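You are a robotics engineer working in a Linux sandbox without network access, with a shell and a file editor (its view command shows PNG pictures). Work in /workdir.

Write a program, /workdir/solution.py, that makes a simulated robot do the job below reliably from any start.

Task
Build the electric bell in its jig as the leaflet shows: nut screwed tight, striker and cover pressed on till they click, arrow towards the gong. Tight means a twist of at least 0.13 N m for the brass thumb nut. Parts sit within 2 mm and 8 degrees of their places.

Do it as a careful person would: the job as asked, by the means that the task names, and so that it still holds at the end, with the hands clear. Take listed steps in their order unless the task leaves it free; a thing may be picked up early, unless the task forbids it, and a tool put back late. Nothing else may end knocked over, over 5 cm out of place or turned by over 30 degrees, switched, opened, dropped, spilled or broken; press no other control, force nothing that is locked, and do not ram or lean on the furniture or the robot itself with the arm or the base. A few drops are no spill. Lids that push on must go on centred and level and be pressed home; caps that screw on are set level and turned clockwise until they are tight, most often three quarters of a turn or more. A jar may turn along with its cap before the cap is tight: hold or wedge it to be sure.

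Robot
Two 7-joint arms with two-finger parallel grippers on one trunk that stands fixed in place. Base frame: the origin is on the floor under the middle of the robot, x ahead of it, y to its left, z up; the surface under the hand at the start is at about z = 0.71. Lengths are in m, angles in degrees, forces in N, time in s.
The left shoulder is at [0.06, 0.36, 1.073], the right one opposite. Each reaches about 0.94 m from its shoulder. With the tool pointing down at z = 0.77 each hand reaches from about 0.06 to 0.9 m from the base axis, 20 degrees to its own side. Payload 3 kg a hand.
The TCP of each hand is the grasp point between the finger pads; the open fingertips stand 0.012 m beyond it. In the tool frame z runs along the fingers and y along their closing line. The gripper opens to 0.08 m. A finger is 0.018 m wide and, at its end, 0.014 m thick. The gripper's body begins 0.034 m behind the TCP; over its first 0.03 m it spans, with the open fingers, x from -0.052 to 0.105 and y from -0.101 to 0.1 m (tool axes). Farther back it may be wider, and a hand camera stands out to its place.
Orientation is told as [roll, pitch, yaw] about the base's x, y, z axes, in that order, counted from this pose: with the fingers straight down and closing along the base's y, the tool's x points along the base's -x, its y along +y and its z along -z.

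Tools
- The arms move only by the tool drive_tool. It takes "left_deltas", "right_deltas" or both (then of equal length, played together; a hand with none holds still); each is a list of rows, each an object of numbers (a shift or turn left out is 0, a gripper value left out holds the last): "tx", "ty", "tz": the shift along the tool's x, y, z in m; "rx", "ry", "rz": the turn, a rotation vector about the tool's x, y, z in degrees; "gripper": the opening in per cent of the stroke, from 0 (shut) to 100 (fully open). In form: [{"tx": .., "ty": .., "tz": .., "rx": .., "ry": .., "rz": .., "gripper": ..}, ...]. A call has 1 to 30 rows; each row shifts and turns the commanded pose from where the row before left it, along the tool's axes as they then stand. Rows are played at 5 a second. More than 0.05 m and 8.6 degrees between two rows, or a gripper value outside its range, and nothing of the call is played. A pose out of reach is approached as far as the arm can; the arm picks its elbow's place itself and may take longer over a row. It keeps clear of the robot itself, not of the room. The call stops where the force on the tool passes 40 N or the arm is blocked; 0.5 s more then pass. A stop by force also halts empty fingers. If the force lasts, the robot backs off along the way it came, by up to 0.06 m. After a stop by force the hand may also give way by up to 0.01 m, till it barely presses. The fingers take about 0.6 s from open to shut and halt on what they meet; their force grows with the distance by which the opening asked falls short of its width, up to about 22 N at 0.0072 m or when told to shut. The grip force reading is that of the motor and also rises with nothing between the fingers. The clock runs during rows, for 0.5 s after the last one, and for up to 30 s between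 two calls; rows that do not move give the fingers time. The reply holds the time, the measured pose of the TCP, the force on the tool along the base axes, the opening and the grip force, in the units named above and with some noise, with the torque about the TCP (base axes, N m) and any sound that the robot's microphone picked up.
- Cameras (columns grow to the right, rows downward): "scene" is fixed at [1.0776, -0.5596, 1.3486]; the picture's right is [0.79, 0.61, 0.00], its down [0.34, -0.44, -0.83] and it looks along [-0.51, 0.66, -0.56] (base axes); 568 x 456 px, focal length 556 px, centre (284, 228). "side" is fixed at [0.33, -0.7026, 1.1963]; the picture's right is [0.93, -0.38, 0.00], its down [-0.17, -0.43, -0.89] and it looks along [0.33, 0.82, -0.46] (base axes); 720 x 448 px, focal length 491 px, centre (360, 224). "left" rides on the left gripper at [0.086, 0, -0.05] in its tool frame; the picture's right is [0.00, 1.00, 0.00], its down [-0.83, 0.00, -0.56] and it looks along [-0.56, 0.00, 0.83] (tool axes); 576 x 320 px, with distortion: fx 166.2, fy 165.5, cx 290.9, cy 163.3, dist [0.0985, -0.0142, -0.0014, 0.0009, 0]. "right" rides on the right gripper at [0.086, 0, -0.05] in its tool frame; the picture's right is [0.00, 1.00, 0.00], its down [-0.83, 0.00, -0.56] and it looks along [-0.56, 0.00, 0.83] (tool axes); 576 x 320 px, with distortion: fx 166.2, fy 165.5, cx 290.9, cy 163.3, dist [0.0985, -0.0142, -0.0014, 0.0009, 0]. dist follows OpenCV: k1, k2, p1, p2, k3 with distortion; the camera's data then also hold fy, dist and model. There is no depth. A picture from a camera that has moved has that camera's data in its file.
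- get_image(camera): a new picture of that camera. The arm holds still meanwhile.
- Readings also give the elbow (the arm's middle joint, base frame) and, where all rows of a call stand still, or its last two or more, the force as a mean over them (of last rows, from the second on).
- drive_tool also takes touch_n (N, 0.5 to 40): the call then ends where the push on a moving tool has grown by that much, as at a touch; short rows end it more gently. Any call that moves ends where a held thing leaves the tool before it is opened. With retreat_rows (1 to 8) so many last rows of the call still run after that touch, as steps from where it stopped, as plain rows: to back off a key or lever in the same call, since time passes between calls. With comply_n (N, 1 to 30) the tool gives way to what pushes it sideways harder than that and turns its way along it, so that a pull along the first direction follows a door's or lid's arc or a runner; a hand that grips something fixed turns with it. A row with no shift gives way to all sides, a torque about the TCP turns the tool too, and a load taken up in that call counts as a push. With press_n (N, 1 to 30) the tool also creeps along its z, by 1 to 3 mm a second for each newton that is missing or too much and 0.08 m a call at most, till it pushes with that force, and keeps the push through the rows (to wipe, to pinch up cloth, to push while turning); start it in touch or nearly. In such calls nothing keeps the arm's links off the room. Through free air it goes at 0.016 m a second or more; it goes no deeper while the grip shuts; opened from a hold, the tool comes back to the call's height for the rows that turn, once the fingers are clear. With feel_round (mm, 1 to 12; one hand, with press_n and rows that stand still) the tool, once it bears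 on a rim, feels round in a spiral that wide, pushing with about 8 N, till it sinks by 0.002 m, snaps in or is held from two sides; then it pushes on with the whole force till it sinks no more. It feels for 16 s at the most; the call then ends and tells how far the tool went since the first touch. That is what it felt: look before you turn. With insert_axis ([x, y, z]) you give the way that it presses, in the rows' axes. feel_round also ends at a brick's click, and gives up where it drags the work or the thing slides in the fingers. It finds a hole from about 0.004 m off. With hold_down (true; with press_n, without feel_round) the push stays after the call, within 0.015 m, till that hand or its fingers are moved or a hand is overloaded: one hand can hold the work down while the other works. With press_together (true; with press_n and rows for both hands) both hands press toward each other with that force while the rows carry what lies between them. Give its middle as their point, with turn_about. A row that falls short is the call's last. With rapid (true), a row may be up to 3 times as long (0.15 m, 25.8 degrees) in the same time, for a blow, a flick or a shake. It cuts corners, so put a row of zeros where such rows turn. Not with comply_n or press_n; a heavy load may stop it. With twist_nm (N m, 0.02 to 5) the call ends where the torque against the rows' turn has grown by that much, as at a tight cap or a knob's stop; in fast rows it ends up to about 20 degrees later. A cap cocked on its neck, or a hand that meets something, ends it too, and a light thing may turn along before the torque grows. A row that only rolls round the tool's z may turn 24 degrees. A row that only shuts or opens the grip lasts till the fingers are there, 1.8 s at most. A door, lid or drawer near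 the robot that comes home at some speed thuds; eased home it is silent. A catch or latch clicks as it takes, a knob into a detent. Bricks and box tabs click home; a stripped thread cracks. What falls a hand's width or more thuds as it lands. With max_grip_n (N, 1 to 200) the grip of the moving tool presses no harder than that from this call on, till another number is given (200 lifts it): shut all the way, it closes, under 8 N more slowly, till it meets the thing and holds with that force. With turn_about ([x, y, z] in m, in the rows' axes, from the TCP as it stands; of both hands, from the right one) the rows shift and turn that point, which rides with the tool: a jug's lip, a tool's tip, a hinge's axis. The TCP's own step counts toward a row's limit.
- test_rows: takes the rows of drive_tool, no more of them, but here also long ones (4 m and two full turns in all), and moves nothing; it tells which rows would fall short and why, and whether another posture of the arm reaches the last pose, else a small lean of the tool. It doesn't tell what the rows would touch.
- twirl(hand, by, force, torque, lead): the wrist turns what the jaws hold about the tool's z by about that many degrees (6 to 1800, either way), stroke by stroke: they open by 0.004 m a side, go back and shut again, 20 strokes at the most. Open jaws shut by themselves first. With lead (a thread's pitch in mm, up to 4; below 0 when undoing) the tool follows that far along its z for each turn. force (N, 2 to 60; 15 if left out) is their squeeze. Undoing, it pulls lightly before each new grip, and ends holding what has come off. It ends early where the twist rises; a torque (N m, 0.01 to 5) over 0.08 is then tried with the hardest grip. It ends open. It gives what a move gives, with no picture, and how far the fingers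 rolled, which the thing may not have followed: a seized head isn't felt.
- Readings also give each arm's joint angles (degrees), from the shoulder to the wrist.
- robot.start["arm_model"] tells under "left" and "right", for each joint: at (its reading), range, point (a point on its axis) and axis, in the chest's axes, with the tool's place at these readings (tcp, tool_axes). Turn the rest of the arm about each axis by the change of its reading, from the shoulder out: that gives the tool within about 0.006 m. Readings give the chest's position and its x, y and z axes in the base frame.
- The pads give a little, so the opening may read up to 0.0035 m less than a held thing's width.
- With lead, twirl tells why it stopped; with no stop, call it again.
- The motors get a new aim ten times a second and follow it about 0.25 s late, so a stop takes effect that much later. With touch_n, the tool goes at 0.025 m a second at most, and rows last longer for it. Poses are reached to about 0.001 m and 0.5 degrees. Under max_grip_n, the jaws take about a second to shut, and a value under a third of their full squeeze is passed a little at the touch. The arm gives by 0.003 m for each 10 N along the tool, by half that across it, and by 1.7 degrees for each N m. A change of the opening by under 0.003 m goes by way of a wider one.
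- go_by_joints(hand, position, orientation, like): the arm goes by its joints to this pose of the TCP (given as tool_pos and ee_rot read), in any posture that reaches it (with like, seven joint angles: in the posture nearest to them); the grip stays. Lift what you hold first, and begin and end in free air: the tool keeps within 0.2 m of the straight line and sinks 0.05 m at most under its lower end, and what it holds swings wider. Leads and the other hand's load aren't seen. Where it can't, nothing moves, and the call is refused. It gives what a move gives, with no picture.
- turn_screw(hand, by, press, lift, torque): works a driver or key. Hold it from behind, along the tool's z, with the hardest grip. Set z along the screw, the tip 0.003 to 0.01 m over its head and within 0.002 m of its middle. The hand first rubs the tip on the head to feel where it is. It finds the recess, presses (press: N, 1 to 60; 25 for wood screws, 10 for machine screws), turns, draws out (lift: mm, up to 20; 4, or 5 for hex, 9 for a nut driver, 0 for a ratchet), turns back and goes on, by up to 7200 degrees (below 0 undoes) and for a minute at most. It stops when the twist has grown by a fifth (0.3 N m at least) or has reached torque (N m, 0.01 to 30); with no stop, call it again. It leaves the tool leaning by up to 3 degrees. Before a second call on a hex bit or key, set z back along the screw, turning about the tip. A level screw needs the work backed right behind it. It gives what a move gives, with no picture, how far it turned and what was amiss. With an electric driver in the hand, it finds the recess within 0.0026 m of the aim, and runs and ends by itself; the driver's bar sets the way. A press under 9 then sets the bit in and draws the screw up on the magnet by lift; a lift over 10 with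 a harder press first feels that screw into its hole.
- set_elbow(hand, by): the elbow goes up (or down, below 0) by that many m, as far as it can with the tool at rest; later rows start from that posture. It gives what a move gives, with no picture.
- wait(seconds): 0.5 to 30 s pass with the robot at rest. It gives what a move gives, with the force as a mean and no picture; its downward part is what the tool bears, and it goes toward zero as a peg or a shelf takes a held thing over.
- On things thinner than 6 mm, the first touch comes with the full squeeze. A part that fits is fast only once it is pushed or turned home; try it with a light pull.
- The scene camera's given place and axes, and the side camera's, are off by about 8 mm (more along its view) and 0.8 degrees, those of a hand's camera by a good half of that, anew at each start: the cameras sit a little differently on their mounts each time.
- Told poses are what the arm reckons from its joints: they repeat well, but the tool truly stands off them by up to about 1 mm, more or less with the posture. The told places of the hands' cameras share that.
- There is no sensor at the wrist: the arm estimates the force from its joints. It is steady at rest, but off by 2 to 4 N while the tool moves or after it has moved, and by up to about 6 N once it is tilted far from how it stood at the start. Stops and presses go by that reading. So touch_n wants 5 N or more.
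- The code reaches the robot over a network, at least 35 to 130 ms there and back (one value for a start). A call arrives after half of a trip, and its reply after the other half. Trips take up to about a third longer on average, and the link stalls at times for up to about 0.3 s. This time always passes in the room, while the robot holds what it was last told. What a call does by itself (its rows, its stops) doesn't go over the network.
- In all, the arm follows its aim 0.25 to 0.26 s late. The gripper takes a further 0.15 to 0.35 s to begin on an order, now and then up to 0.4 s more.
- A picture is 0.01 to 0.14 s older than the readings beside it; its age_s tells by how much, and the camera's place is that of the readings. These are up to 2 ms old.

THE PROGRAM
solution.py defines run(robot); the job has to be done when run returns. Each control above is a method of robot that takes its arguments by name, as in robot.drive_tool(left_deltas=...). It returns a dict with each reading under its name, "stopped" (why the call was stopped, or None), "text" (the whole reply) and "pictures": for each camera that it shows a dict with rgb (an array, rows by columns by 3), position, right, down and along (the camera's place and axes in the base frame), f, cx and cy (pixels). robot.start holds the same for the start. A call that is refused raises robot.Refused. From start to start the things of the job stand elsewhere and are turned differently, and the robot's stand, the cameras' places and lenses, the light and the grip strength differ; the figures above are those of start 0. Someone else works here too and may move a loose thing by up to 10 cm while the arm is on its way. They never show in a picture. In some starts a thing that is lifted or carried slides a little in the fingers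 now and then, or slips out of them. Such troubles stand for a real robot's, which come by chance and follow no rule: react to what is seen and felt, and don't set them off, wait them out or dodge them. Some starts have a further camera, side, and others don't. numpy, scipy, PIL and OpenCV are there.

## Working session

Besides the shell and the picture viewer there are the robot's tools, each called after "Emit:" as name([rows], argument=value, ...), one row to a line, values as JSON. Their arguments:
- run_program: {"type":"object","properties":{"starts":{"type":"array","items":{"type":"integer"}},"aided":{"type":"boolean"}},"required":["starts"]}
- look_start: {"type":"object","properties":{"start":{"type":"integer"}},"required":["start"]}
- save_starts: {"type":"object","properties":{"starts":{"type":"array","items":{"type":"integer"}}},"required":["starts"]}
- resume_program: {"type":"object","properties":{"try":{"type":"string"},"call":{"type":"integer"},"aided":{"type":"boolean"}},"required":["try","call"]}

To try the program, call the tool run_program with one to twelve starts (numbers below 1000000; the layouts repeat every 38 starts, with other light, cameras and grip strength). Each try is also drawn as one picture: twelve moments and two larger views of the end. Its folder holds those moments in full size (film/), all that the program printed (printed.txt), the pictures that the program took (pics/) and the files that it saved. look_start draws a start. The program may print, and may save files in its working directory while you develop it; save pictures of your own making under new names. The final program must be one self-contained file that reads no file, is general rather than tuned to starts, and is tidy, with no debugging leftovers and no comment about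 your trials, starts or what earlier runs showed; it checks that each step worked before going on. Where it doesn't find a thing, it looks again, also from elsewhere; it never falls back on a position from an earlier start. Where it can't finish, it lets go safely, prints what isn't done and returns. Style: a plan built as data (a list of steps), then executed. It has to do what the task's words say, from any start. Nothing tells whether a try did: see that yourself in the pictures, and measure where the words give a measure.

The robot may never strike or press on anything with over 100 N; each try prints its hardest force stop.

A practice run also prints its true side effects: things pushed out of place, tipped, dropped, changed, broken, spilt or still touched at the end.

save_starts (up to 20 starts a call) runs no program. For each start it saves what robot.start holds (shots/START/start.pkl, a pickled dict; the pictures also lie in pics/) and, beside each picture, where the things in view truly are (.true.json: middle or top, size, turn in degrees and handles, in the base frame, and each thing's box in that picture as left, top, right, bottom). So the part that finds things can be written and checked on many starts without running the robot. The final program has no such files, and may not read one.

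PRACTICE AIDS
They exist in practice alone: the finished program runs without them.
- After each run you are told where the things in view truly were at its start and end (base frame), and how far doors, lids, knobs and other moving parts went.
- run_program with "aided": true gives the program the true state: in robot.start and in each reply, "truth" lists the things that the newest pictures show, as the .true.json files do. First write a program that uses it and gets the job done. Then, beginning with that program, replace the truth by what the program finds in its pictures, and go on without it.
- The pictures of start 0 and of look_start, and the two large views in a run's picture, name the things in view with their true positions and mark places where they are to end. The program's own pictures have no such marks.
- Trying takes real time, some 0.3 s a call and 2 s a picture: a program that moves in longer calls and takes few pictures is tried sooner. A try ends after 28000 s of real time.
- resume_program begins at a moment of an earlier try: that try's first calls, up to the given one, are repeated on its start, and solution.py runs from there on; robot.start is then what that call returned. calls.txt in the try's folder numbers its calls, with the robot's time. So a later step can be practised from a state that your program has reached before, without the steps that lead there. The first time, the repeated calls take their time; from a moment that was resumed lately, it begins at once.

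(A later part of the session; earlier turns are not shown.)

```bash
cd /workdir && cat src/a_geo.py src/b_kit.py
```

```text
from collections import namedtuple
from functools import lru_cache

import cv2
import numpy as np
from scipy.spatial import ConvexHull
from scipy.spatial.transform import Rotation

EX, EY, EZ = np.eye(3)


# ---------------------------------------------------------------- poses (4 x 4 matrices, mm and degrees)

def pose(at=(0, 0, 0), turn=(0, 0, 0)):
    """A pose from a place and either a rotation vector or a rotation matrix."""
    turn = np.asarray(turn, float)
    out = np.eye(4)
    out[:3, :3] = turn if turn.ndim == 2 else cv2.Rodrigues(np.radians(turn))[0]
    out[:3, 3] = at
    return out


def spin(degrees):
    return pose(turn=(0, 0, degrees))


def inv(p):
    return pose(-p[:3, :3].T @ p[:3, 3], p[:3, :3].T)


def carry(p, points):
    """Points moved by a pose, or by each of a stack of poses."""
    points = np.asarray(points, float)
    if p.ndim == 2:
        return points @ p[:3, :3].T + p[:3, 3]
    return points @ p[:, :3, :3].transpose(0, 2, 1) + p[:, None, :3, 3]


def shifted(p, by):
    return pose(by) @ p


def nudged(p, step, about):
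    """A pose after a small shift and turn (six numbers) about a point."""
    return pose(about + step[:3], step[3:]) @ shifted(p, -about)


def rotvec(p):
    return Rotation.from_matrix(p[:3, :3]).as_rotvec(degrees=True)


def norm(v):
    return np.linalg.norm(v, axis=-1)


def unit(v):
    v = np.asarray(v, float)
    return v / np.maximum(norm(v), 1e-9)[..., None]


def angle(a, b):
    return np.degrees(np.arccos(np.clip(unit(a) @ unit(b), -1, 1)))


def apart(a, b):
    """Distance and angle between two poses."""
    return norm(a[:3, 3] - b[:3, 3]), norm(rotvec(inv(a) @ b))


def sphere(count):
    """Directions spread evenly all round."""
    k = np.arange(count) + 0.5
    z, turn = 1 - 2 * k / count, np.pi * (1 + 5 ** 0.5) * k
    return np.c_[np.sqrt(1 - z * z) * np.cos(turn), np.sqrt(1 - z * z) * np.sin(turn), z]


def stack(places, turns):
    """Poses from places and rotation vectors."""
    out = np.tile(np.eye(4), (len(places), 1, 1))
    out[:, :3, :3], out[:, :3, 3] = Rotation.from_rotvec(turns, degrees=True).as_matrix(), places
    return out


def swing(a, b):
    """The least turn that takes direction a to direction b."""
    axis = np.cross(a, b)
    if norm(axis) < 1e-6:
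        axis = np.cross(a, [0.6, 0.8, 0.01])
    return pose(turn=unit(axis) * angle(a, b))


# ---------------------------------------------------------------- shapes made of convex solids

STANDS_OUT = {'print': 1, 'plate': 1, 'hole': -1, 'pad': -1}      # always lighter, or darker, than their surround


class Solid:
    """The convex hull of some corners, of one material."""

    def __init__(self, material, corners):
        self.material = material
        self.corners = np.asarray(corners, float)
        self.hull = ConvexHull(self.corners)
        self.planes = np.unique(self.hull.equations.round(5), axis=0)
        self.middle = self.corners.mean(0)
        self.radius = norm(self.corners - self.middle).max()

    def moved(self, p):
        return Solid(self.material, carry(p, self.corners))

    def gap(self, points):
        """How far the points lie outside (a lower bound), below 0 inside."""
        return (points @ self.planes[:, :3].T + self.planes[:, 3]).max(-1)

    def distance(self, points):
        """The same, but nearly true beside edges and corners too."""
        ways = np.vstack([self.planes[:, :3], sphere(100)])
        return (points @ ways.T - (self.corners @ ways.T).max(0)).max(-1)

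    def blocks(self, points, eye):
        """Which of the points this solid hides from the eye."""
        here = points @ self.planes[:, :3].T + self.planes[:, 3] + 0.02
        there = self.planes[:, :3] @ eye + self.planes[:, 3] + 0.02
        with np.errstate(divide='ignore', invalid='ignore'):
            cross = here / (here - there)
        enter = np.where(here > 0, np.where(there < 0, cross, 2), 0).max(1)
        leave = np.where((there > 0) & (here <= 0), cross, 1).min(1)
        return enter < leave

    def reach(self, eye, rays):
        """How many lengths of each ray it is from the eye to this solid; infinite where the ray misses it."""
        out, to = np.full(len(rays), np.inf, np.float32), self.middle - eye
        near = np.flatnonzero(to @ to - (rays @ to.astype(np.float32)) ** 2 < self.radius ** 2)
        rates = self.planes[:, :3].astype(np.float32) @ rays[near].T + np.float32(1e-9)
        cross = -(self.planes[:, :3] @ eye + self.planes[:, 3]).astype(np.float32)[:, None] / rates
        enter, leave = np.where(rates < 0, cross, 0).max(0), np.where(rates > 0, cross, np.inf).min(0)
        out[near] = np.where((0 < enter) & (enter < leave), enter, np.inf)
        return out


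def box(material, xs, ys, zs):
    return Solid(material, [(x, y, z) for x in xs for y in ys for z in zs])


def lathe(material, profile, at=(0, 0), sides=24):
    """A round solid about a vertical axis, from (radius, height) pairs."""
    turns = np.arange(sides) * 2 * np.pi / sides
    return Solid(material, [(at[0] + r * np.cos(t), at[1] + r * np.sin(t), z) for r, z in profile for t in turns])


def prism(material, outline, zs):
    return Solid(material, [(x, y, z) for x, y in outline for z in zs])


def mirrored(solid):
    """A solid and its mirror image in y."""
    return [solid, Solid(solid.material, solid.corners * (1, -1, 1))]


def skin(solids, spacing):
    """Points spread evenly over the outside of some solids, with their normals and materials."""
    chance = np.random.default_rng(0)
    points, normals, materials = [], [], []
    for solid in solids:
        faces = solid.corners[solid.hull.simplices]
        areas = norm(np.cross(faces[:, 1] - faces[:, 0], faces[:, 2] - faces[:, 0])) / 2
        count = max(4, round(areas.sum() / spacing ** 2))
        picks = np.searchsorted(np.cumsum(areas), (np.arange(count) + 0.5) / count * areas.sum())
        points.append((faces[picks] * chance.dirichlet((1, 1, 1), count)[:, :, None]).sum(1))
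        normals.append(solid.hull.equations[picks, :3])
        materials += [solid.material] * count
    points, normals = np.vstack(points), np.vstack(normals)
    outside = np.min([s.gap(points + 0.01 * normals) for s in solids], 0) > 0
    return points[outside], normals[outside], np.array(materials)[outside]


def hidden(solids, points, eye):
    out = np.zeros(len(points), bool)
    rays = unit(points - eye)
    for solid in solids:
        to = solid.middle - eye
        near = ~out & (to @ to - (rays @ to) ** 2 < solid.radius ** 2)
        if near.any():
            out[near] = solid.blocks(points[near], eye)
    return out


class Shape:
    """Solids, with points spread along their edges."""

    def __init__(self, solids, spacing=1.2):
        self.solids = solids
        rows = []
        for solid in solids:
            hull = solid.hull
            thick = -solid.gap(solid.middle) > 0.1
            for face, others in enumerate(hull.neighbors):
                for k, other in enumerate(others):
                    first, second = hull.equations[[face, other], :3]
                    if other < face or first @ second > 0.9999:
                        continue
                    a, b = solid.corners[np.delete(hull.simplices[face], k)]
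                    count = max(1, round(norm(b - a) / spacing))
                    rest = np.r_[(b - a) / count, first, second, thick and first @ second < 0.78,
                                 STANDS_OUT.get(solid.material, 0)]
                    rows += [np.r_[a + (b - a) * (i + 0.5) / count, rest] for i in range(count)]
        rows = np.array(rows)
        rows = rows[np.min([s.gap(rows[:, :3]) for s in solids], 0) > -0.02]
        self.points, self.steps, self.first, self.second = np.split(rows[:, :12], 4, axis=1)
        self.sharp, self.sign = rows[:, 12] > 0, rows[:, 13]
        self.corners = np.vstack([s.corners for s in solids])
        self.middle = (self.corners.min(0) + self.corners.max(0)) / 2
        self.radius = norm(self.corners - self.middle).max()

    def edges(self, eye):
        """Numbers of the edge points that show from an eye, and which of these are outline rather than crease."""
        to = eye - self.points
        a, b = (to * self.first).sum(1) > 0, (to * self.second).sum(1) > 0
        ids = np.flatnonzero((a != b) | (a & b & self.sharp))
        ids = ids[~hidden(self.solids, self.points[ids], eye)]
        return ids, (a != b)[ids]
# ---------------------------------------------------------------- the kit, the bench and the hand
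# The jig's frame has its origin under the middle of the bell's base, on top of the board;
# x runs towards the gong, y away from the robot. A part's frame lies parallel to it once the part is built in.

BENCH_Z = -15
STUD_X, YOKE_X, PILLAR_X, COVER_X = 36, -29.3, -56.3, -39.3
TIP = 11.85


def rounded(a, b, r):
    return [(i * (a - r + r * np.cos(t)), j * (b - r + r * np.sin(t)))
            for i in (1, -1) for j in (1, -1) for t in np.radians([0, 22.5, 45, 67.5, 90])]


def dot(material, radius, z, at=(0, 0)):
    return lathe(material, [(radius, z), (radius, z + (0.06 if z else -0.06))], at, 16)


def rim(material, outer, inner, zs):
    """A rectangular frame, as four mitred bars."""
    (a, b), (c, d) = outer, inner
    return (mirrored(prism(material, [(-a, b), (a, b), (c, d), (-c, d)], zs))
            + [prism(material, [(s * a, -b), (s * a, b), (s * c, d), (s * c, -d)], zs) for s in (1, -1)])


BENCH = [box('wood', (-700, 480), (-135, 700), (BENCH_Z - 30, BENCH_Z))]
BOARD = [box('board', (-250, 250), (-100, 100), (BENCH_Z, 0))]
FITTINGS = (rim('white', (83.8, 48.8), (76.7, 41.6), (0, 6.6))
            + [box('white', (-45, 45), (-95, -81), (0, 0.1)), box('white', (-209, -193), (-1.3, 41.9), (0, 12.7))]
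            + [lathe('steel', [(3, 0), (3, 2), (1.5, 4)], at, 8) for at in ((-203, -52), (-136, -52), (224, -52), (224, 45))])
PILLAR = [box('black', (PILLAR_X - 5.7, PILLAR_X + 5.7), (-15.7, 15.7), (8, 38))]
BASE = ([box('black', (-75, 75), (-40, 40), (0, 8)),
         lathe('steel', [(3.7, 8), (3.7, 26)], (STUD_X, 0), 12), lathe('steel', [(2.5, 26), (2.5, 37.5)], (STUD_X, 0), 12)]
        + PILLAR + mirrored(lathe('steel', [(1.8, 38), (1.8, 44.5)], (PILLAR_X, 9), 12))
        + mirrored(lathe('brass', [(3.5, 8), (3.5, 11)], (66.2, 31.1), 12))
        + mirrored(box('black', (YOKE_X - 8.4, YOKE_X + 8.4), (10, 25.5), (8, 12))))
FURNITURE = [box('card', (-97, 97), (-120, 120), (0, 142)).moved(pose((-383, 268, BENCH_Z), (0, 0, 4))),
             box('machine', (-270, 300), (250, 700), (BENCH_Z, 80)),
             box('machine', (-340, 300), (335, 700), (BENCH_Z, 245)),
             box('machine', (-700, -300), (345, 700), (BENCH_Z, 480)),
             box('machine', (-340, 300), (520, 700), (BENCH_Z, 480))]
LEAFLET = [box('plate', (-210, 210), (-96, 96.5), (0, 1.7)),
           Solid('card', [(x, y, z) for x in (-210, 210) for y, z in ((-96, 3), (-93, 2), (46, 265), (49, 263))]),
           Solid('card', [(x, y, z) for x in (-127, 127) for y, z in ((-92, 2), (95, 2), (15, 200))])]
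LANDMARKS = Shape(rim('print', (83.8, 48.8), (76.9, 41.55), (6.5, 6.6)) + [box('board', (-250, 250), (-100, 100), (-0.1, 0))], 3)

YOKE = ([box('steel', (-5.8, 5.8), (-22.85, 22.85), (0, 7.8))]
        + mirrored(Solid('iron', [(i * r, 15 + j * r, z) for i in (1, -1) for j in (1, -1)
                                  for r, z in ((3.5, 7.8), (3.5, 27), (2.3, 29))])))
FLANGE = [(i * x, j * y) for i in (1, -1) for j in (1, -1) for x, y in ((12.4, 2), (12.1, 6), (9.8, 9.8), (5.9, 11.9))]
COIL = [prism('flange', FLANGE, (0, 1)), prism('flange', FLANGE, (18, 19)), lathe('copper', [(9.3, 1), (9.3, 18)]),
        box('label', (-12, 12), (-5.6, 5.6), (19, 19.04)),
        box('hole', (-3.65, 3.65), (-3.65, 3.65), (19.04, 19.1)), box('hole', (-3.65, 3.65), (-3.65, 3.65), (-0.06, 0))]
SPACER = [lathe('white', [(8.9, 0), (8.9, 18)]), dot('bore', 4.2, 0), dot('bore', 4.2, 18)]
GONG = [lathe('mirror', [(28.9, 0), (28.9, 5), (27.4, 12.7)], sides=36),
        lathe('chrome', [(27.3, 12.7), (25.3, 14.4), (17, 15.9), (10, 16.7), (5, 17)], sides=36), dot('hole', 4, 17)]
NUT = [lathe('brass', [(10, 0), (10, 11.3), (7.6, 13.8)]), dot('hole', 3.1, 0)]
STRIKER = ([box('brass', (-5.9, 5.9), (-15.9, 15.9), (0, 11.6)), box('steel', (5.9, 15.4), (-7, 7), (1.9, 2.3)),
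            box('steel', (15.4, 39.2), (-21, 21), (2, 3.4)), box('steel', (39.2, 71), (-0.6, 0.6), (2.6, 3.8)),
            lathe('brass', [(3.2 * np.cos(t), 3.2 * np.sin(t) - 7.6) for t in np.radians([-72, -36, 0, 36, 72])], (70.9, 0), 12)]
           + mirrored(dot('hole', 2.35, 11.6, (0, 9))) + mirrored(dot('hole', 2.35, 0, (0, 9))))
COVER = [box('red', (-28.9, 28.9), (-34.5, 34.5), (0, 46.9)), box('print', (-21.1, 5.2), (-6.7, 6.7), (46.9, 46.96)),
         prism('print', [(11.9, 8.5), (11.9, -8.5), (24.5, 0)], (46.9, 46.96)), box('slot', (28.9, 28.96), (-3.6, 3.6), (0, 36.8))]
TAPE = [prism('tape', [(r * np.cos(t), r * np.sin(t)) for r in (38, 46) for t in np.radians([a, a + 15])], (0, 8))
        for a in range(0, 360, 15)]

PALM = [Solid('hand', [(i * x, j * y, z) for i in (1, -1) for j in (1, -1)
                       for x, y, z in ((15, 92, -34), (20, 101, -45), (24, 101, -110), (32, 30, -75), (32, 30, -110))]),
        box('hand', (-52, -30), (-16, 16), (-84, -41)),
        Solid('hand', [(x, y, z) for y in (-17, 17) for x, z in ((86, -41), (109, -64), (87, -86), (65, -58), (28, -95))]),
        lathe('hand', [(46, -95), (46, -160)], sides=12), box('hand', (-34, 34), (-97, 97), (-148, -105))]
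FINGER = [box('hand', (-9, 9), (0, 14.5), (-6.5, TIP)),
          Solid('hand', [(i * x, y, z) for i in (1, -1) for x, y, z in ((9, 9, -6.5), (9, 17, -6.5), (11, 10, -34), (11, 27, -34))])]
PADS = Shape(mirrored(box('pad', (-9.4, 9.4), (40.4, 49.1), (-5.8, 8.5))))
```

```bash
cd /workdir && cat src/c_kin.py src/d_view.py src/e_map.py
```

```text
# ---------------------------------------------------------------- arm kinematics

DOWN = pose(turn=(0, 180, 0))


def tool_pose(reading, side):
    turn = Rotation.from_euler('xyz', reading[side + '_ee_rot'], degrees=True).as_matrix()
    return pose(1000 * np.array(reading[side + '_tool_pos']), turn) @ DOWN


class Chain:
    """One arm's joints, for whole stacks of postures at once."""

    def __init__(self, start, side):
        model = start['arm_model'][side]
        chest = pose(1000 * np.array(start['chest position']), np.array(start['chest axes']).T)
        self.zero = np.array(model['at'])
        self.low, self.high = np.array(model['range']).T
        self.points = carry(chest, 1000 * np.array(model['point']))
        self.axes = unit(np.array(model['axis']) @ chest[:3, :3].T)
        self.tool = tool_pose(start, side)
        self.sense = np.sign(self.axes[6] @ self.tool[:3, 2])          # the arms are mirror images

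    def forward(self, joints):
        """Tool poses, joint places and joint axes."""
        count = len(joints)
        turn, shift = np.tile(np.eye(3), (count, 1, 1)), np.zeros((count, 3))
        points, axes = [], []
        for point, axis, change in zip(self.points, self.axes, (joints - self.zero).T):
            points.append(turn @ point + shift)
            axes.append(turn @ axis)
            turn = turn @ Rotation.from_rotvec(change[:, None] * axis, degrees=True).as_matrix()
            shift = points[-1] - turn @ point
        frames = np.tile(np.eye(4), (count, 1, 1))
        frames[:, :3, :3], frames[:, :3, 3] = turn, shift
        return frames @ self.tool, np.stack(points, 1), np.stack(axes, 1)

    def solve(self, goals, seeds=None, rounds=24):
        """Elbow-up postures for tool poses, and their room to the joint limits (below 0: out of reach)."""
        if seeds is None:
            ahead = goals[:, :3, 3] - 150 * goals[:, :3, 2] - self.points[0]
            joints = np.tile([0., 25, 0, 110, 0, 45, 0], (len(goals), 1))
            joints[:, 0] = np.degrees(np.arctan2(ahead[:, 1], ahead[:, 0])) * self.sense
            tools, _, axes = self.forward(joints)
            twist = Rotation.from_matrix(goals[:, :3, :3] @ tools[:, :3, :3].transpose(0, 2, 1)).as_quat()
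            roll = 2 * np.degrees(np.arctan2((twist[:, :3] * axes[:, 6]).sum(1), twist[:, 3]))
            middle = (self.low[6] + self.high[6]) / 2
            joints[:, 6] = (roll - middle + 180) % 360 - 180 + middle
        else:
            joints = np.array(seeds, float)
        for turn in range(rounds):
            tools, points, axes = self.forward(joints)
            twist = Rotation.from_matrix(goals[:, :3, :3] @ tools[:, :3, :3].transpose(0, 2, 1)).as_rotvec()
            miss = np.c_[(goals - tools)[:, :3, 3] / 300, twist]
            rates = np.concatenate([np.cross(axes, tools[:, None, :3, 3] - points) / 300, axes], 2)
            wish = np.zeros_like(joints)
            if turn < rounds - 5:
                wish[:, 2] = -0.3 * joints[:, 2]
                wish += np.maximum(self.low + 25 - joints, 0) - np.maximum(joints - self.high + 25, 0)
            wish = np.radians(wish)[:, :, None]
            square = rates.transpose(0, 2, 1) @ rates + 1e-3 * np.eye(6)
            step = wish + rates @ np.linalg.solve(square, miss[:, :, None] - rates.transpose(0, 2, 1) @ wish)
            step = np.degrees(step[:, :, 0])
            joints = joints + step / np.maximum(1, np.abs(step).max(1, keepdims=True) / 20)
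            joints = np.clip(joints, self.low, self.high)
        room = np.minimum(joints - self.low, self.high - joints)
        room[:, 3] = np.minimum(joints[:, 3] - 30, room[:, 3])
        return joints, np.where(norm(miss) < 0.005, room.min(1), -1)
# ---------------------------------------------------------------- pictures, and fitting shapes to their edges

FINE = 64                                              # slopes of brightness are kept in such fractions of a level


def sample(image, pixels, method=cv2.INTER_LINEAR):
    pixels = pixels.astype(np.float32)
    return cv2.remap(image, pixels[..., 0], pixels[..., 1], method, borderMode=cv2.BORDER_REPLICATE)


def camera_pose(picture):
    axes = Rotation.from_matrix(np.c_[picture['right'], picture['down'], picture['along']])
    return pose(1000 * np.array(picture['position']), axes.as_matrix())


class View:
    """A hand camera's picture; 'told' is the tool's pose in the robot's frame."""

    def __init__(self, picture, told, opening):
        self.rgb, self.told, self.opening = picture['rgb'], told, opening
        self.size = np.array(self.rgb.shape[1::-1])
        self.focal = np.array([picture['f'], picture.get('fy', picture['f'])])
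        self.centre = np.array([picture['cx'], picture['cy']]) - 0.25
        self.lens = np.array(picture.get('dist', np.zeros(5)), float)
        smooth = cv2.GaussianBlur(self.rgb.astype(np.float32), (0, 0), 0.6)
        self.slopes = [cv2.Sobel(smooth, cv2.CV_32F, 1 - k, k, scale=FINE / 8).round().astype(np.int16) for k in (0, 1)]
        self.hand = [PALM[0].moved(pose((0, 0, -11)))] + [s for f in FINGER for s in mirrored(f.moved(pose((0, opening / 2, 0))))]
        self.put(np.eye(4), inv(told) @ camera_pose(picture))

    def put(self, tool, mount):
        """Say where the tool was in the frame that things are fitted in, and the camera on the tool."""
        self.tool, self.mount = tool, mount
        self.eye, self.back = (tool @ mount)[:3, 3], inv(tool @ mount)

    def project(self, points):
        return np.stack(self.pixels(*np.moveaxis(points @ self.back[:3, :3].T + self.back[:3, 3], -1, 0)), -1)

    def pixels(self, x, y, depth):
        """Columns and rows of points given in the camera's frame."""
        depth = np.maximum(depth, 1)
        x, y = x / depth, y / depth
        square = np.minimum(x * x + y * y, 5)
        k1, k2, p1, p2, fx, fy, cx, cy = np.r_[self.lens[:4], self.focal, self.centre].tolist()
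        bend = 1 + square * (k1 + square * k2) + 2 * p1 * y + 2 * p2 * x
        return (x * bend + p2 * square) * fx + cx, (y * bend + p1 * square) * fy + cy

    def rays(self):
        """The direction that each pixel looks in."""
        wanted = np.mgrid[:self.size[1], :self.size[0]].reshape(2, -1)[::-1].astype(np.float32)
        flat = np.zeros_like(wanted)
        for _ in range(7):
            flat += (wanted - self.pixels(*flat, np.float32(1))) * np.float32(0.8 / self.focal[0])
        return unit(np.c_[flat.T, np.ones(flat.shape[1])] @ self.back[:3, :3]).astype(np.float32)

    def shows(self, points, others=()):
        """Which points are in the picture and behind neither the hand nor other solids."""
        pixels, to_tool = self.project(points), inv(self.tool)
        ok = (pixels > 3).all(1) & (pixels < self.size - 4).all(1) & (carry(self.back, points)[:, 2] > 15)
        ok[ok] = ~hidden(self.hand, carry(to_tool, points[ok]), self.mount[:3, 3])
        ok[ok] = ~hidden(others, points[ok], self.eye)
        return ok

    def match(self, points, steps, outward, reach):
        """Look across model edges for the picture's edges.

        'outward' points to the darker side where that is known, else it is 0. Gives each edge's
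        offset in pixels, how that changes as the point moves, its contrast and its length."""
        pixels = self.project(points)
        rates = np.stack([self.project(points + 0.01 * axis) - pixels for axis in np.eye(3)], 2) / 0.01
        along = (rates @ steps[:, :, None])[:, :, 0]
        across = unit(along[:, ::-1] * (-1, 1))
        pull = (across[:, None] @ rates)[:, 0]
        darker = np.sign((pull * outward).sum(1))[:, None]
        offsets = np.arange(-reach - 0.5, reach + 0.6, 0.5)
        probes = pixels[:, None] + offsets[:, None] * across[:, None]
        slope = sum(sample(self.slopes[k], probes, cv2.INTER_CUBIC) * across[:, k, None, None] for k in (0, 1)) / FINE
        strength = np.where(darker == 0, norm(slope) / 3 ** 0.5, np.maximum(-darker * slope.mean(2), 0))
        inner = strength[:, 1:-1]
        peaks = inner * (inner >= strength[:, :-2]) * (inner > strength[:, 2:])
        best, rows = (peaks * np.exp(-0.8 * (offsets[1:-1] / reach) ** 2)).argmax(1), np.arange(len(points))
        before, top, after = (strength[rows, best + k] for k in range(3))
        fine = np.clip(0.5 * (before - after) / np.minimum(before - 2 * top + after, -1e-6), -1, 1)
        return -(offsets[best + 1] + 0.5 * fine), pull, peaks[rows, best], norm(along)


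def edge_terms(view, shape, at, reach, about, others=(), keep=None):
    """Normal equations for moving a shape onto its edges in one view, and the edge length found and expected."""
    ids, outline = shape.edges(carry(inv(at), view.eye))
    points = carry(at, shape.points[ids])
    ok = view.shows(points, others) if keep is None else keep[ids]
    if ok.sum() < 3:
        return np.zeros((6, 6)), np.zeros(6), 0, 0
    ids, outline, points = ids[ok], outline[ok], points[ok]
    outward = (shape.first[ids] + shape.second[ids]) * (shape.sign[ids] * outline)[:, None]
    offset, pull, contrast, length = view.match(points, shape.steps[ids] @ at[:3, :3].T, outward @ at[:3, :3].T, reach)
    trust = np.clip((contrast - 0.8) / 6, 0, 1) / (1 + (offset / max(reach / 3, 0.45)) ** 2)
    weight = trust * np.minimum(length, 2) / 0.8
    rows = np.c_[pull, np.radians(np.cross(points - about, pull))]
    return rows.T @ (rows * weight[:, None]), rows.T @ (weight * offset), trust @ length, length.sum()


def refine(shape, at, views, reaches, doubt, others=(), home=None, axes=np.eye(3)):
    """Fit a shape's pose to its edges, doubting the home pose by so much along and about some axes.

    Gives the pose and the share of its edges that were found."""
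    start, axes = at if home is None else home, np.kron(np.eye(2), axes)
    prior = axes @ np.diag(1 / np.square(doubt)) @ axes.T
    for reach in reaches:
        about = carry(at, shape.middle)
        square, slope, found, expected = (sum(t) for t in zip(*(edge_terms(v, shape, at, reach, about, others) for v in views)))
        moved = np.r_[about - carry(start, shape.middle), rotvec(at @ inv(start))]
        at = nudged(at, -np.linalg.solve(square + prior + np.diag([0.3] * 3 + [0.03] * 3), slope + prior @ moved), about)
    return at, found / max(expected, 20)


def twist_in(frame, about):
    """Matrix that turns a small shift and turn about a frame's origin, in its axes, into one about a point outside."""
    turn, lever = frame[:3, :3], np.radians(about - frame[:3, 3])
    return np.block([[turn, np.cross(turn.T, lever).T], [np.zeros((3, 3)), turn]])


def find_pads(views, mount):
    """Where the camera sits on the tool, roughly, from the dark pads of the open fingers."""
    view = views[0]
    view.put(np.eye(4), mount)
    ids, outline = PADS.edges(view.eye)
    ids = ids[outline & PAD_EDGES[ids]]
    points = PADS.points[ids]
    outward = view.project(points + 0.1 * (PADS.first[ids] + PADS.second[ids])) - view.project(points)
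    along = unit(view.project(points + 0.1 * PADS.steps[ids]) - view.project(points))
    outward = unit(outward - along * (outward * along).sum(1, keepdims=True))
    shifts = np.mgrid[-13.5:14:0.9, -13.5:14:0.9, -13.5:14:0.9].reshape(3, -1).T
    pixels = view.project(points - shifts[:, None])
    slopes = [np.median([v.slopes[k].mean(2, np.float32) for v in views], 0) / FINE for k in (0, 1)]
    rise = sum(sample(slopes[k], pixels) * outward[:, k] for k in (0, 1))
    return shifted(mount, shifts[np.clip(rise, -5, 5).sum(1).argmax()])


PAD_EDGES = (np.abs(PADS.points[:, 1]) > 42) | (PADS.points[:, 2] < -2)
PLAY = np.diag([0.3 ** 2] * 3 + [0.06 ** 2] * 3)       # how far a told pose may be off, mm and degrees squared


def calibrate(views, jig, mount, reaches, pads=1.0):
    """Fit the jig's pose in one arm's told frame, and its camera's pose on the tool, to the jig's edges and the pads."""
    first = mount
    for reach in reaches:
        square = np.diag([1e-3] * 3 + [30, 30, 1e-2] + [1e-2] * 3 + [2] * 3)
        slope = square @ np.r_[0, 0, 0, rotvec(jig @ spin(90)) @ jig[:3, :3] * (1, 1, 0), (inv(first) @ mount)[:3, 3], rotvec(inv(first) @ mount)]
        found = expected = 0
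        for view in views:
            view.put(np.eye(4), mount)
            terms = edge_terms(view, PADS, np.eye(4), min(reach, 2), view.eye, keep=PAD_EDGES)
            rows = np.c_[np.zeros((6, 6)), -twist_in(mount, view.eye)]
            square += rows.T @ terms[0] @ rows * pads / len(views)
            slope += rows.T @ terms[1] * pads / len(views)
            view.put(inv(jig) @ view.told, mount)
            terms = edge_terms(view, LANDMARKS, np.eye(4), reach, view.eye, PILLAR)
            slack = np.linalg.inv(np.eye(6) + terms[0] @ PLAY)
            rows = np.c_[twist_in(np.eye(4), view.eye), -twist_in(view.tool @ mount, view.eye)]
            square += rows.T @ slack @ terms[0] @ rows
            slope += rows.T @ slack @ terms[1]
            found, expected = found + terms[2], expected + terms[3]
        step = -np.linalg.solve(square, slope)
        jig, mount = jig @ pose(step[:3], step[3:6]), mount @ pose(step[6:9], step[9:])
    for view in views:
        view.put(inv(jig) @ view.told, mount)
    return jig, mount, found / max(expected, 1)


def find_jig(view):
    """The jig's rough pose in the robot's frame, by its white frame round the black base, and how well that matches."""
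    view.put(view.told, view.mount)
    x, y = np.meshgrid(np.arange(200., 900, 2), np.arange(-450., 400, 2))
    grey = np.sqrt(sample(view.rgb, view.project(np.stack([x, y, np.full_like(x, 732)], -1))).astype(np.float32).min(2))
    u, v = np.meshgrid(np.arange(-110., 111, 2), np.arange(-110., 111, 2))
    best = 0, None
    for turn in range(-120, -59, 3):
        local = np.abs(carry(spin(-turn), np.stack([u, v, 0 * u], -1)))
        outside = np.maximum(local[..., 0] - 80, local[..., 1] - 45)
        pattern = np.select([outside < -4, outside < 4, outside < 14], [-0.25, 1, -0.2], 0).astype(np.float32)
        scores = cv2.matchTemplate(grey, cv2.GaussianBlur(pattern, (0, 0), 1), cv2.TM_CCOEFF_NORMED)
        _, score, _, (column, row) = cv2.minMaxLoc(scores)
        if score > best[0]:
            best = score, pose((x[0, column + 55], y[row + 55, 0], 725), (0, 0, turn))
    return best
# ---------------------------------------------------------------- what stands where, for keeping clear

MAP_LOW, MAP_SIZE = np.array([-750, -450]), np.array([1500, 1150])


def stamp(heights, solids):
    """Raise a height map (one cell a millimetre) to the tops of some solids."""
    for solid in solids:
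        low = np.clip(np.floor(solid.corners[:, :2].min(0) - MAP_LOW), 0, MAP_SIZE - 1).astype(int)
        high = np.clip(np.ceil(solid.corners[:, :2].max(0) - MAP_LOW), 0, MAP_SIZE - 1).astype(int) + 1
        x, y = np.ogrid[low[0]:high[0], low[1]:high[1]]
        top, bottom = np.inf, -np.inf
        for a, b, c, d in solid.planes:
            level = -(a * (x + MAP_LOW[0]) + b * (y + MAP_LOW[1]) + d) / (c if abs(c) > 1e-6 else 1e-6)
            top, bottom = (np.minimum(top, level), bottom) if c > -1e-6 else (top, np.maximum(bottom, level))
        patch = heights[low[0]:high[0], low[1]:high[1]]
        patch[:] = np.where(top >= bottom, np.maximum(patch, top), patch)
    return heights


def height(heights, points):
    cells = np.clip(np.rint(points[..., :2] - MAP_LOW).astype(int), 0, MAP_SIZE - 1)
    return heights[cells[..., 0], cells[..., 1]]


def outer_points(solids, spacing):
    shape = Shape(solids, spacing)
    return np.vstack([shape.corners, shape.points, skin(solids, spacing)[0]])


GROUND = stamp(np.full(MAP_SIZE, BENCH_Z, np.float32), BOARD + FITTINGS + BASE)
ROOM = stamp(GROUND.copy(), FURNITURE)
PALM_POINTS = outer_points(PALM, 14)
FINGER_POINTS = np.vstack([outer_points(FINGER[:1], 3.5), outer_points(FINGER[1:], 6)])
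PALM_CORNERS, FINGER_CORNERS = (np.vstack([s.corners for s in solids]) for solids in (PALM, FINGER))
TIP_POINTS = np.array([(x, y, TIP) for x in np.linspace(-9, 9, 5) for y in np.linspace(0, 14.5, 4)])


class Clutter:
    """The room with some loose things in it, and the tool poses at which a grip has gone wrong."""

    def __init__(self, solids, overhangs, shunned):
        self.heights, self.overhangs, self.shunned = stamp(ROOM.copy(), solids), overhangs, shunned
        self.grown = {}

    def room(self, points, margin):
        """The least height of some points over whatever lies within a margin of them."""
        if margin not in self.grown:
            form = cv2.MORPH_ELLIPSE if margin < 12 else cv2.MORPH_RECT
            self.grown[margin] = cv2.dilate(self.heights, cv2.getStructuringElement(form, (2 * margin + 1,) * 2)).astype(np.float16)
        room = points[..., 2] - height(self.grown[margin], points)
        for solid in self.overhangs:
            near = points[..., 0] < solid.corners[:, 0].max() + margin + 12
            room[near] = np.minimum(room[near], 10 * (solid.gap(points[near]) - margin))
        return room.min(-1)

    def ball_room(self, centres, radius):
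        """How far each row of balls keeps from everything."""
        under = centres[:, :, None] + radius * unit([(0, 0, -1), (1, 0, -1), (0, 1, -1), (-1, 0, -1), (0, -1, -1)])
        sides = [solid.distance(centres).min(1) - radius for solid in FURNITURE + self.overhangs]
        return np.min([self.room(under.reshape(len(centres), -1, 3), 8), *sides], 0)

    def finger_room(self, tools, opening, margin, points=FINGER_POINTS):
        side = tools[:, None, :3, 1] * np.reshape(opening, (-1, 1, 1)) / 2
        return np.minimum(*(self.room(carry(tools, points * (1, sign, 1)) + sign * side, margin) for sign in (1, -1)))

    def hand_room(self, tools, opening, margin, load=None):
        """The least height of the hand, and of the points it carries, over things near it, for each tool pose."""
        room = np.minimum(self.finger_room(tools, opening, margin), self.room(carry(tools, PALM_POINTS), margin + 6) - 1)
        return room if load is None else np.minimum(room, self.room(carry(tools, load), margin))
```

```bash
cd /workdir && cat src/f_hand.py
```

```text
# ---------------------------------------------------------------- one hand

ROW = 'tx', 'ty', 'tz', 'rx', 'ry', 'rz'
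FOREARM = (310, 0), (230, 0), (160, 40), (80, 68), (0, 78), (0, 0)       # balls that fill it: how far back and aside
CRUISE = 85                                            # the tool's least height on longer ways
GIVE = 0.3                                             # how far the arm gives for each newton


class Setback(Exception):
    """Something did not go as planned; the step starts over."""


def between(a, b, millimetres, degrees):
    """Poses on the straight way from a to b, b included."""
    distance, turn = apart(a, b)
    count = max(1, int(np.ceil(max(distance / millimetres, turn / degrees))))
    shift, turn = b[:3, 3] - a[:3, 3], rotvec(b @ inv(a))
    return [nudged(a, np.r_[shift, turn] * k / count, a[:3, 3]) for k in range(1, count + 1)]


def backed(tool, distance):
    return tool @ pose((0, 0, -distance))


def raised(p, distance):
    return shifted(p, (0, 0, distance))


class Hand:
    """One arm with its gripper and camera. Poses are in the jig's frame, as this arm reckons it."""

    def __init__(self, robot, side):
        self.robot, self.side = robot, side
        self.chain = Chain(robot.start, side)
        self.reading = robot.start
        self.aim = tool_pose(robot.start, side)
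        self.mount = inv(self.aim) @ camera_pose(robot.start['pictures'][side])
        self.jig = np.eye(4)
        self.thing = self.held = None                     # what it carries, and that thing's pose in the tool's frame
        self.clicks = 0

    @property
    def tool(self):
        return inv(self.jig) @ tool_pose(self.reading, self.side)

    @property
    def goal(self):
        return inv(self.jig) @ self.aim

    @property
    def opening(self):
        return 1000 * self.reading[self.side + '_gripper_width']

    @property
    def joints(self):
        return np.array(self.reading[self.side + '_joint angles'])

    @property
    def load(self):
        return None if self.thing is None else carry(self.held, self.thing.kind.feet)

    def note(self, reading):
        """Take in the reply to a move."""
        self.reading, self.aim = reading, tool_pose(reading, self.side)
        self.clicks += any(line.startswith('heard') and ('snap' in line or 'click' in line) for line in reading['text'].splitlines())

    def drive(self, poses, opening=None, **options):
        """Play one row for each pose. Gives the reason for a stop, if there was one."""
        for first in range(0, len(poses), 30):
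            aims = [self.aim] + [self.jig @ target for target in poses[first:first + 30]]
            steps = [inv(a) @ b for a, b in zip(aims, aims[1:])]
            rows = [dict(zip(ROW, np.r_[step[:3, 3] / 1000, rotvec(step)].round(7).tolist())) for step in steps]
            if opening is not None:
                rows[0]['gripper'] = float(np.clip(opening / 0.8, 0, 100))
            self.note(self.robot.drive_tool(**{self.side + '_deltas': rows}, **options))
            if self.reading['stopped']:
                return self.reading['stopped']
            if 'press_n' not in options and max(apart(self.aim, aims[-1])) < 2.5:
                self.aim = aims[-1]
        return None

    def move(self, target, pace=40, **options):
        """Go straight to a pose, by so many millimetres a row."""
        stop = self.drive(between(self.goal, target, pace, 8), **options)
        if stop:
            raise Setback(stop)

    def ease(self, target, pace, force=7):
        """Go gently towards a pose, till something is in the way. Gives the distance that is left."""
        way = unit((target - self.goal)[:3, 3])
        for push in (force, force + 2):
            stop = self.drive(between(self.goal, target, pace, 4), touch_n=push)
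            left = (target - self.tool)[:3, 3] @ way
            if not stop or left < 1.5:
                break
        return left

    def press(self, force, **options):
        """Push straight down with some force, then take the push off again."""
        down = -self.tool[2, :3]
        self.drive([self.goal] * 6, press_n=force, insert_axis=down.round(4).tolist(), **options)
        tool, push = self.tool, max(self.reading[self.side + '_wrist_force'][2], 0)
        self.aim = raised(self.aim, -GIVE * push)
        self.drive([tool])

    def grip(self, opening):
        self.drive([self.goal], opening)

    def back_off(self, distance):
        self.drive(between(self.goal, backed(self.goal, distance), 8, 8))

    def roll_room(self):
        """How far the wrist can still roll about the tool's z, forwards and backwards."""
        rooms = self.chain.high[6] - self.joints[6], self.joints[6] - self.chain.low[6]
        return rooms if self.chain.sense > 0 else rooms[::-1]

    def look(self):
        self.reading = self.robot.wait(seconds=0.5)
        picture = self.robot.get_image(camera=self.side)['pictures'][self.side]
        view = View(picture, tool_pose(self.reading, self.side), self.opening)
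        view.put(self.tool, self.mount)
        return view

    def postures(self, tools, clutter, seeds=None):
        """Postures for tool poses, and their room to the joint limits; below 0 where the arm can't be."""
        joints, room = self.chain.solve(self.jig @ tools, seeds)
        _, points, axes = self.chain.forward(joints)
        axes = axes * self.chain.sense
        balls = [points[:, 4] - back * axes[:, 4] + aside * axes[:, 5] for back, aside in FOREARM]
        balls += [points[:, 6] - back * axes[:, 6] for back in (90, 130)]
        return joints, np.where(clutter.ball_room(carry(inv(self.jig), np.stack(balls, 1)), 52) > 6, room, -1)

    def above(self, low, level, clutter, opening):
        """A pose at some level with a clear straight way from a lower one, or None; it slants away from the leaflet if need be."""
        for aside in (0, 30, 80):
            high = shifted(low, (aside, 0, level - low[2, 3]))
            rooms = clutter.hand_room(np.array([low, *between(low, high, 10, 4)]), opening, 2, self.load)
            if rooms.min() > min(rooms[0] - 1, 0):
                return high
        return None

    def route(self, target, clutter, opening):
        """A clear way to a pose: straight if that is free, else by way of a greater height."""
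        start = self.goal
        low, high = sorted((start[2, 3], target[2, 3]))
        if clutter.hand_room(target[None], opening, 1, self.load)[0] < 0:
            return None
        for lift in (None, 0, 30, 70, 130, 200, 300):
            ends = [start, target]
            if lift is None and norm((start - target)[:2, 3]) > 70 and low < CRUISE:
                continue
            if lift is not None:
                ends = [self.above(end, min(max(high, max(low, CRUISE) + lift), 400), clutter, opening) for end in ends]
                if any(end is None for end in ends):
                    continue
            joints, room = self.postures(np.array(ends), clutter)
            joints[0] = self.chain.solve(self.jig @ ends[0][None], self.joints[None])[0][0]
            count = int(max(apart(*ends)[0] / 30, np.abs(joints[1] - joints[0]).max() / 6)) + 1
            share = np.linspace(0, 1, count + 1)[1:, None]
            seeds = joints[0] + (joints[1] - joints[0]) * share
            across = inv(self.jig) @ self.chain.forward(seeds)[0]
            across[:, :3, 3] = ends[0][:3, 3] + (ends[1] - ends[0])[:3, 3] * share
            across[-1] = ends[1]
            if room[1] < 0 or self.postures(across, clutter, seeds)[1].min() < 0:
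                continue
            fine = np.array([p for a, b in zip([ends[0], *across], across) for p in between(a, b, 10, 4)])
            if clutter.hand_room(fine, opening, 8, self.load).min() > 6:
                corners = [start, ends[0], *across, target]
                return [p for a, b in zip(corners, corners[1:]) if max(apart(a, b)) > 0.01 for p in between(a, b, 45, 8.4)] or [target]
        return None

    def travel(self, target, clutter, opening=None):
        """Go to a pose by a clear way, and feel for obstacles on its last, low part."""
        way = self.route(target, clutter, self.opening if opening is None else opening)
        if way is None:
            raise Setback('no clear way for the %s hand' % self.side)
        high = max([k + 1 for k, p in enumerate(way) if p[2, 3] > CRUISE - 1], default=0)
        stop = self.drive(way[:high], opening) or self.drive(way[high:], opening, touch_n=12)
        if not stop and max(apart(self.tool, target)) > 2.5:
            stop = self.drive(between(self.goal, target, 20, 8), touch_n=12)
        if stop or max(apart(self.tool, target)) > 5:
            raise Setback(stop or 'the %s hand fell short' % self.side)

    def facing(self, spot, heading, lean, distance):
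        """The tool pose that has the camera look at a spot, heading that way and leaning that far from straight down."""
        camera = spin(heading - 90) @ pose(turn=(180 + lean, 0, 0)) @ spin(180)
        return backed(pose(spot) @ camera, distance) @ inv(self.mount)
```

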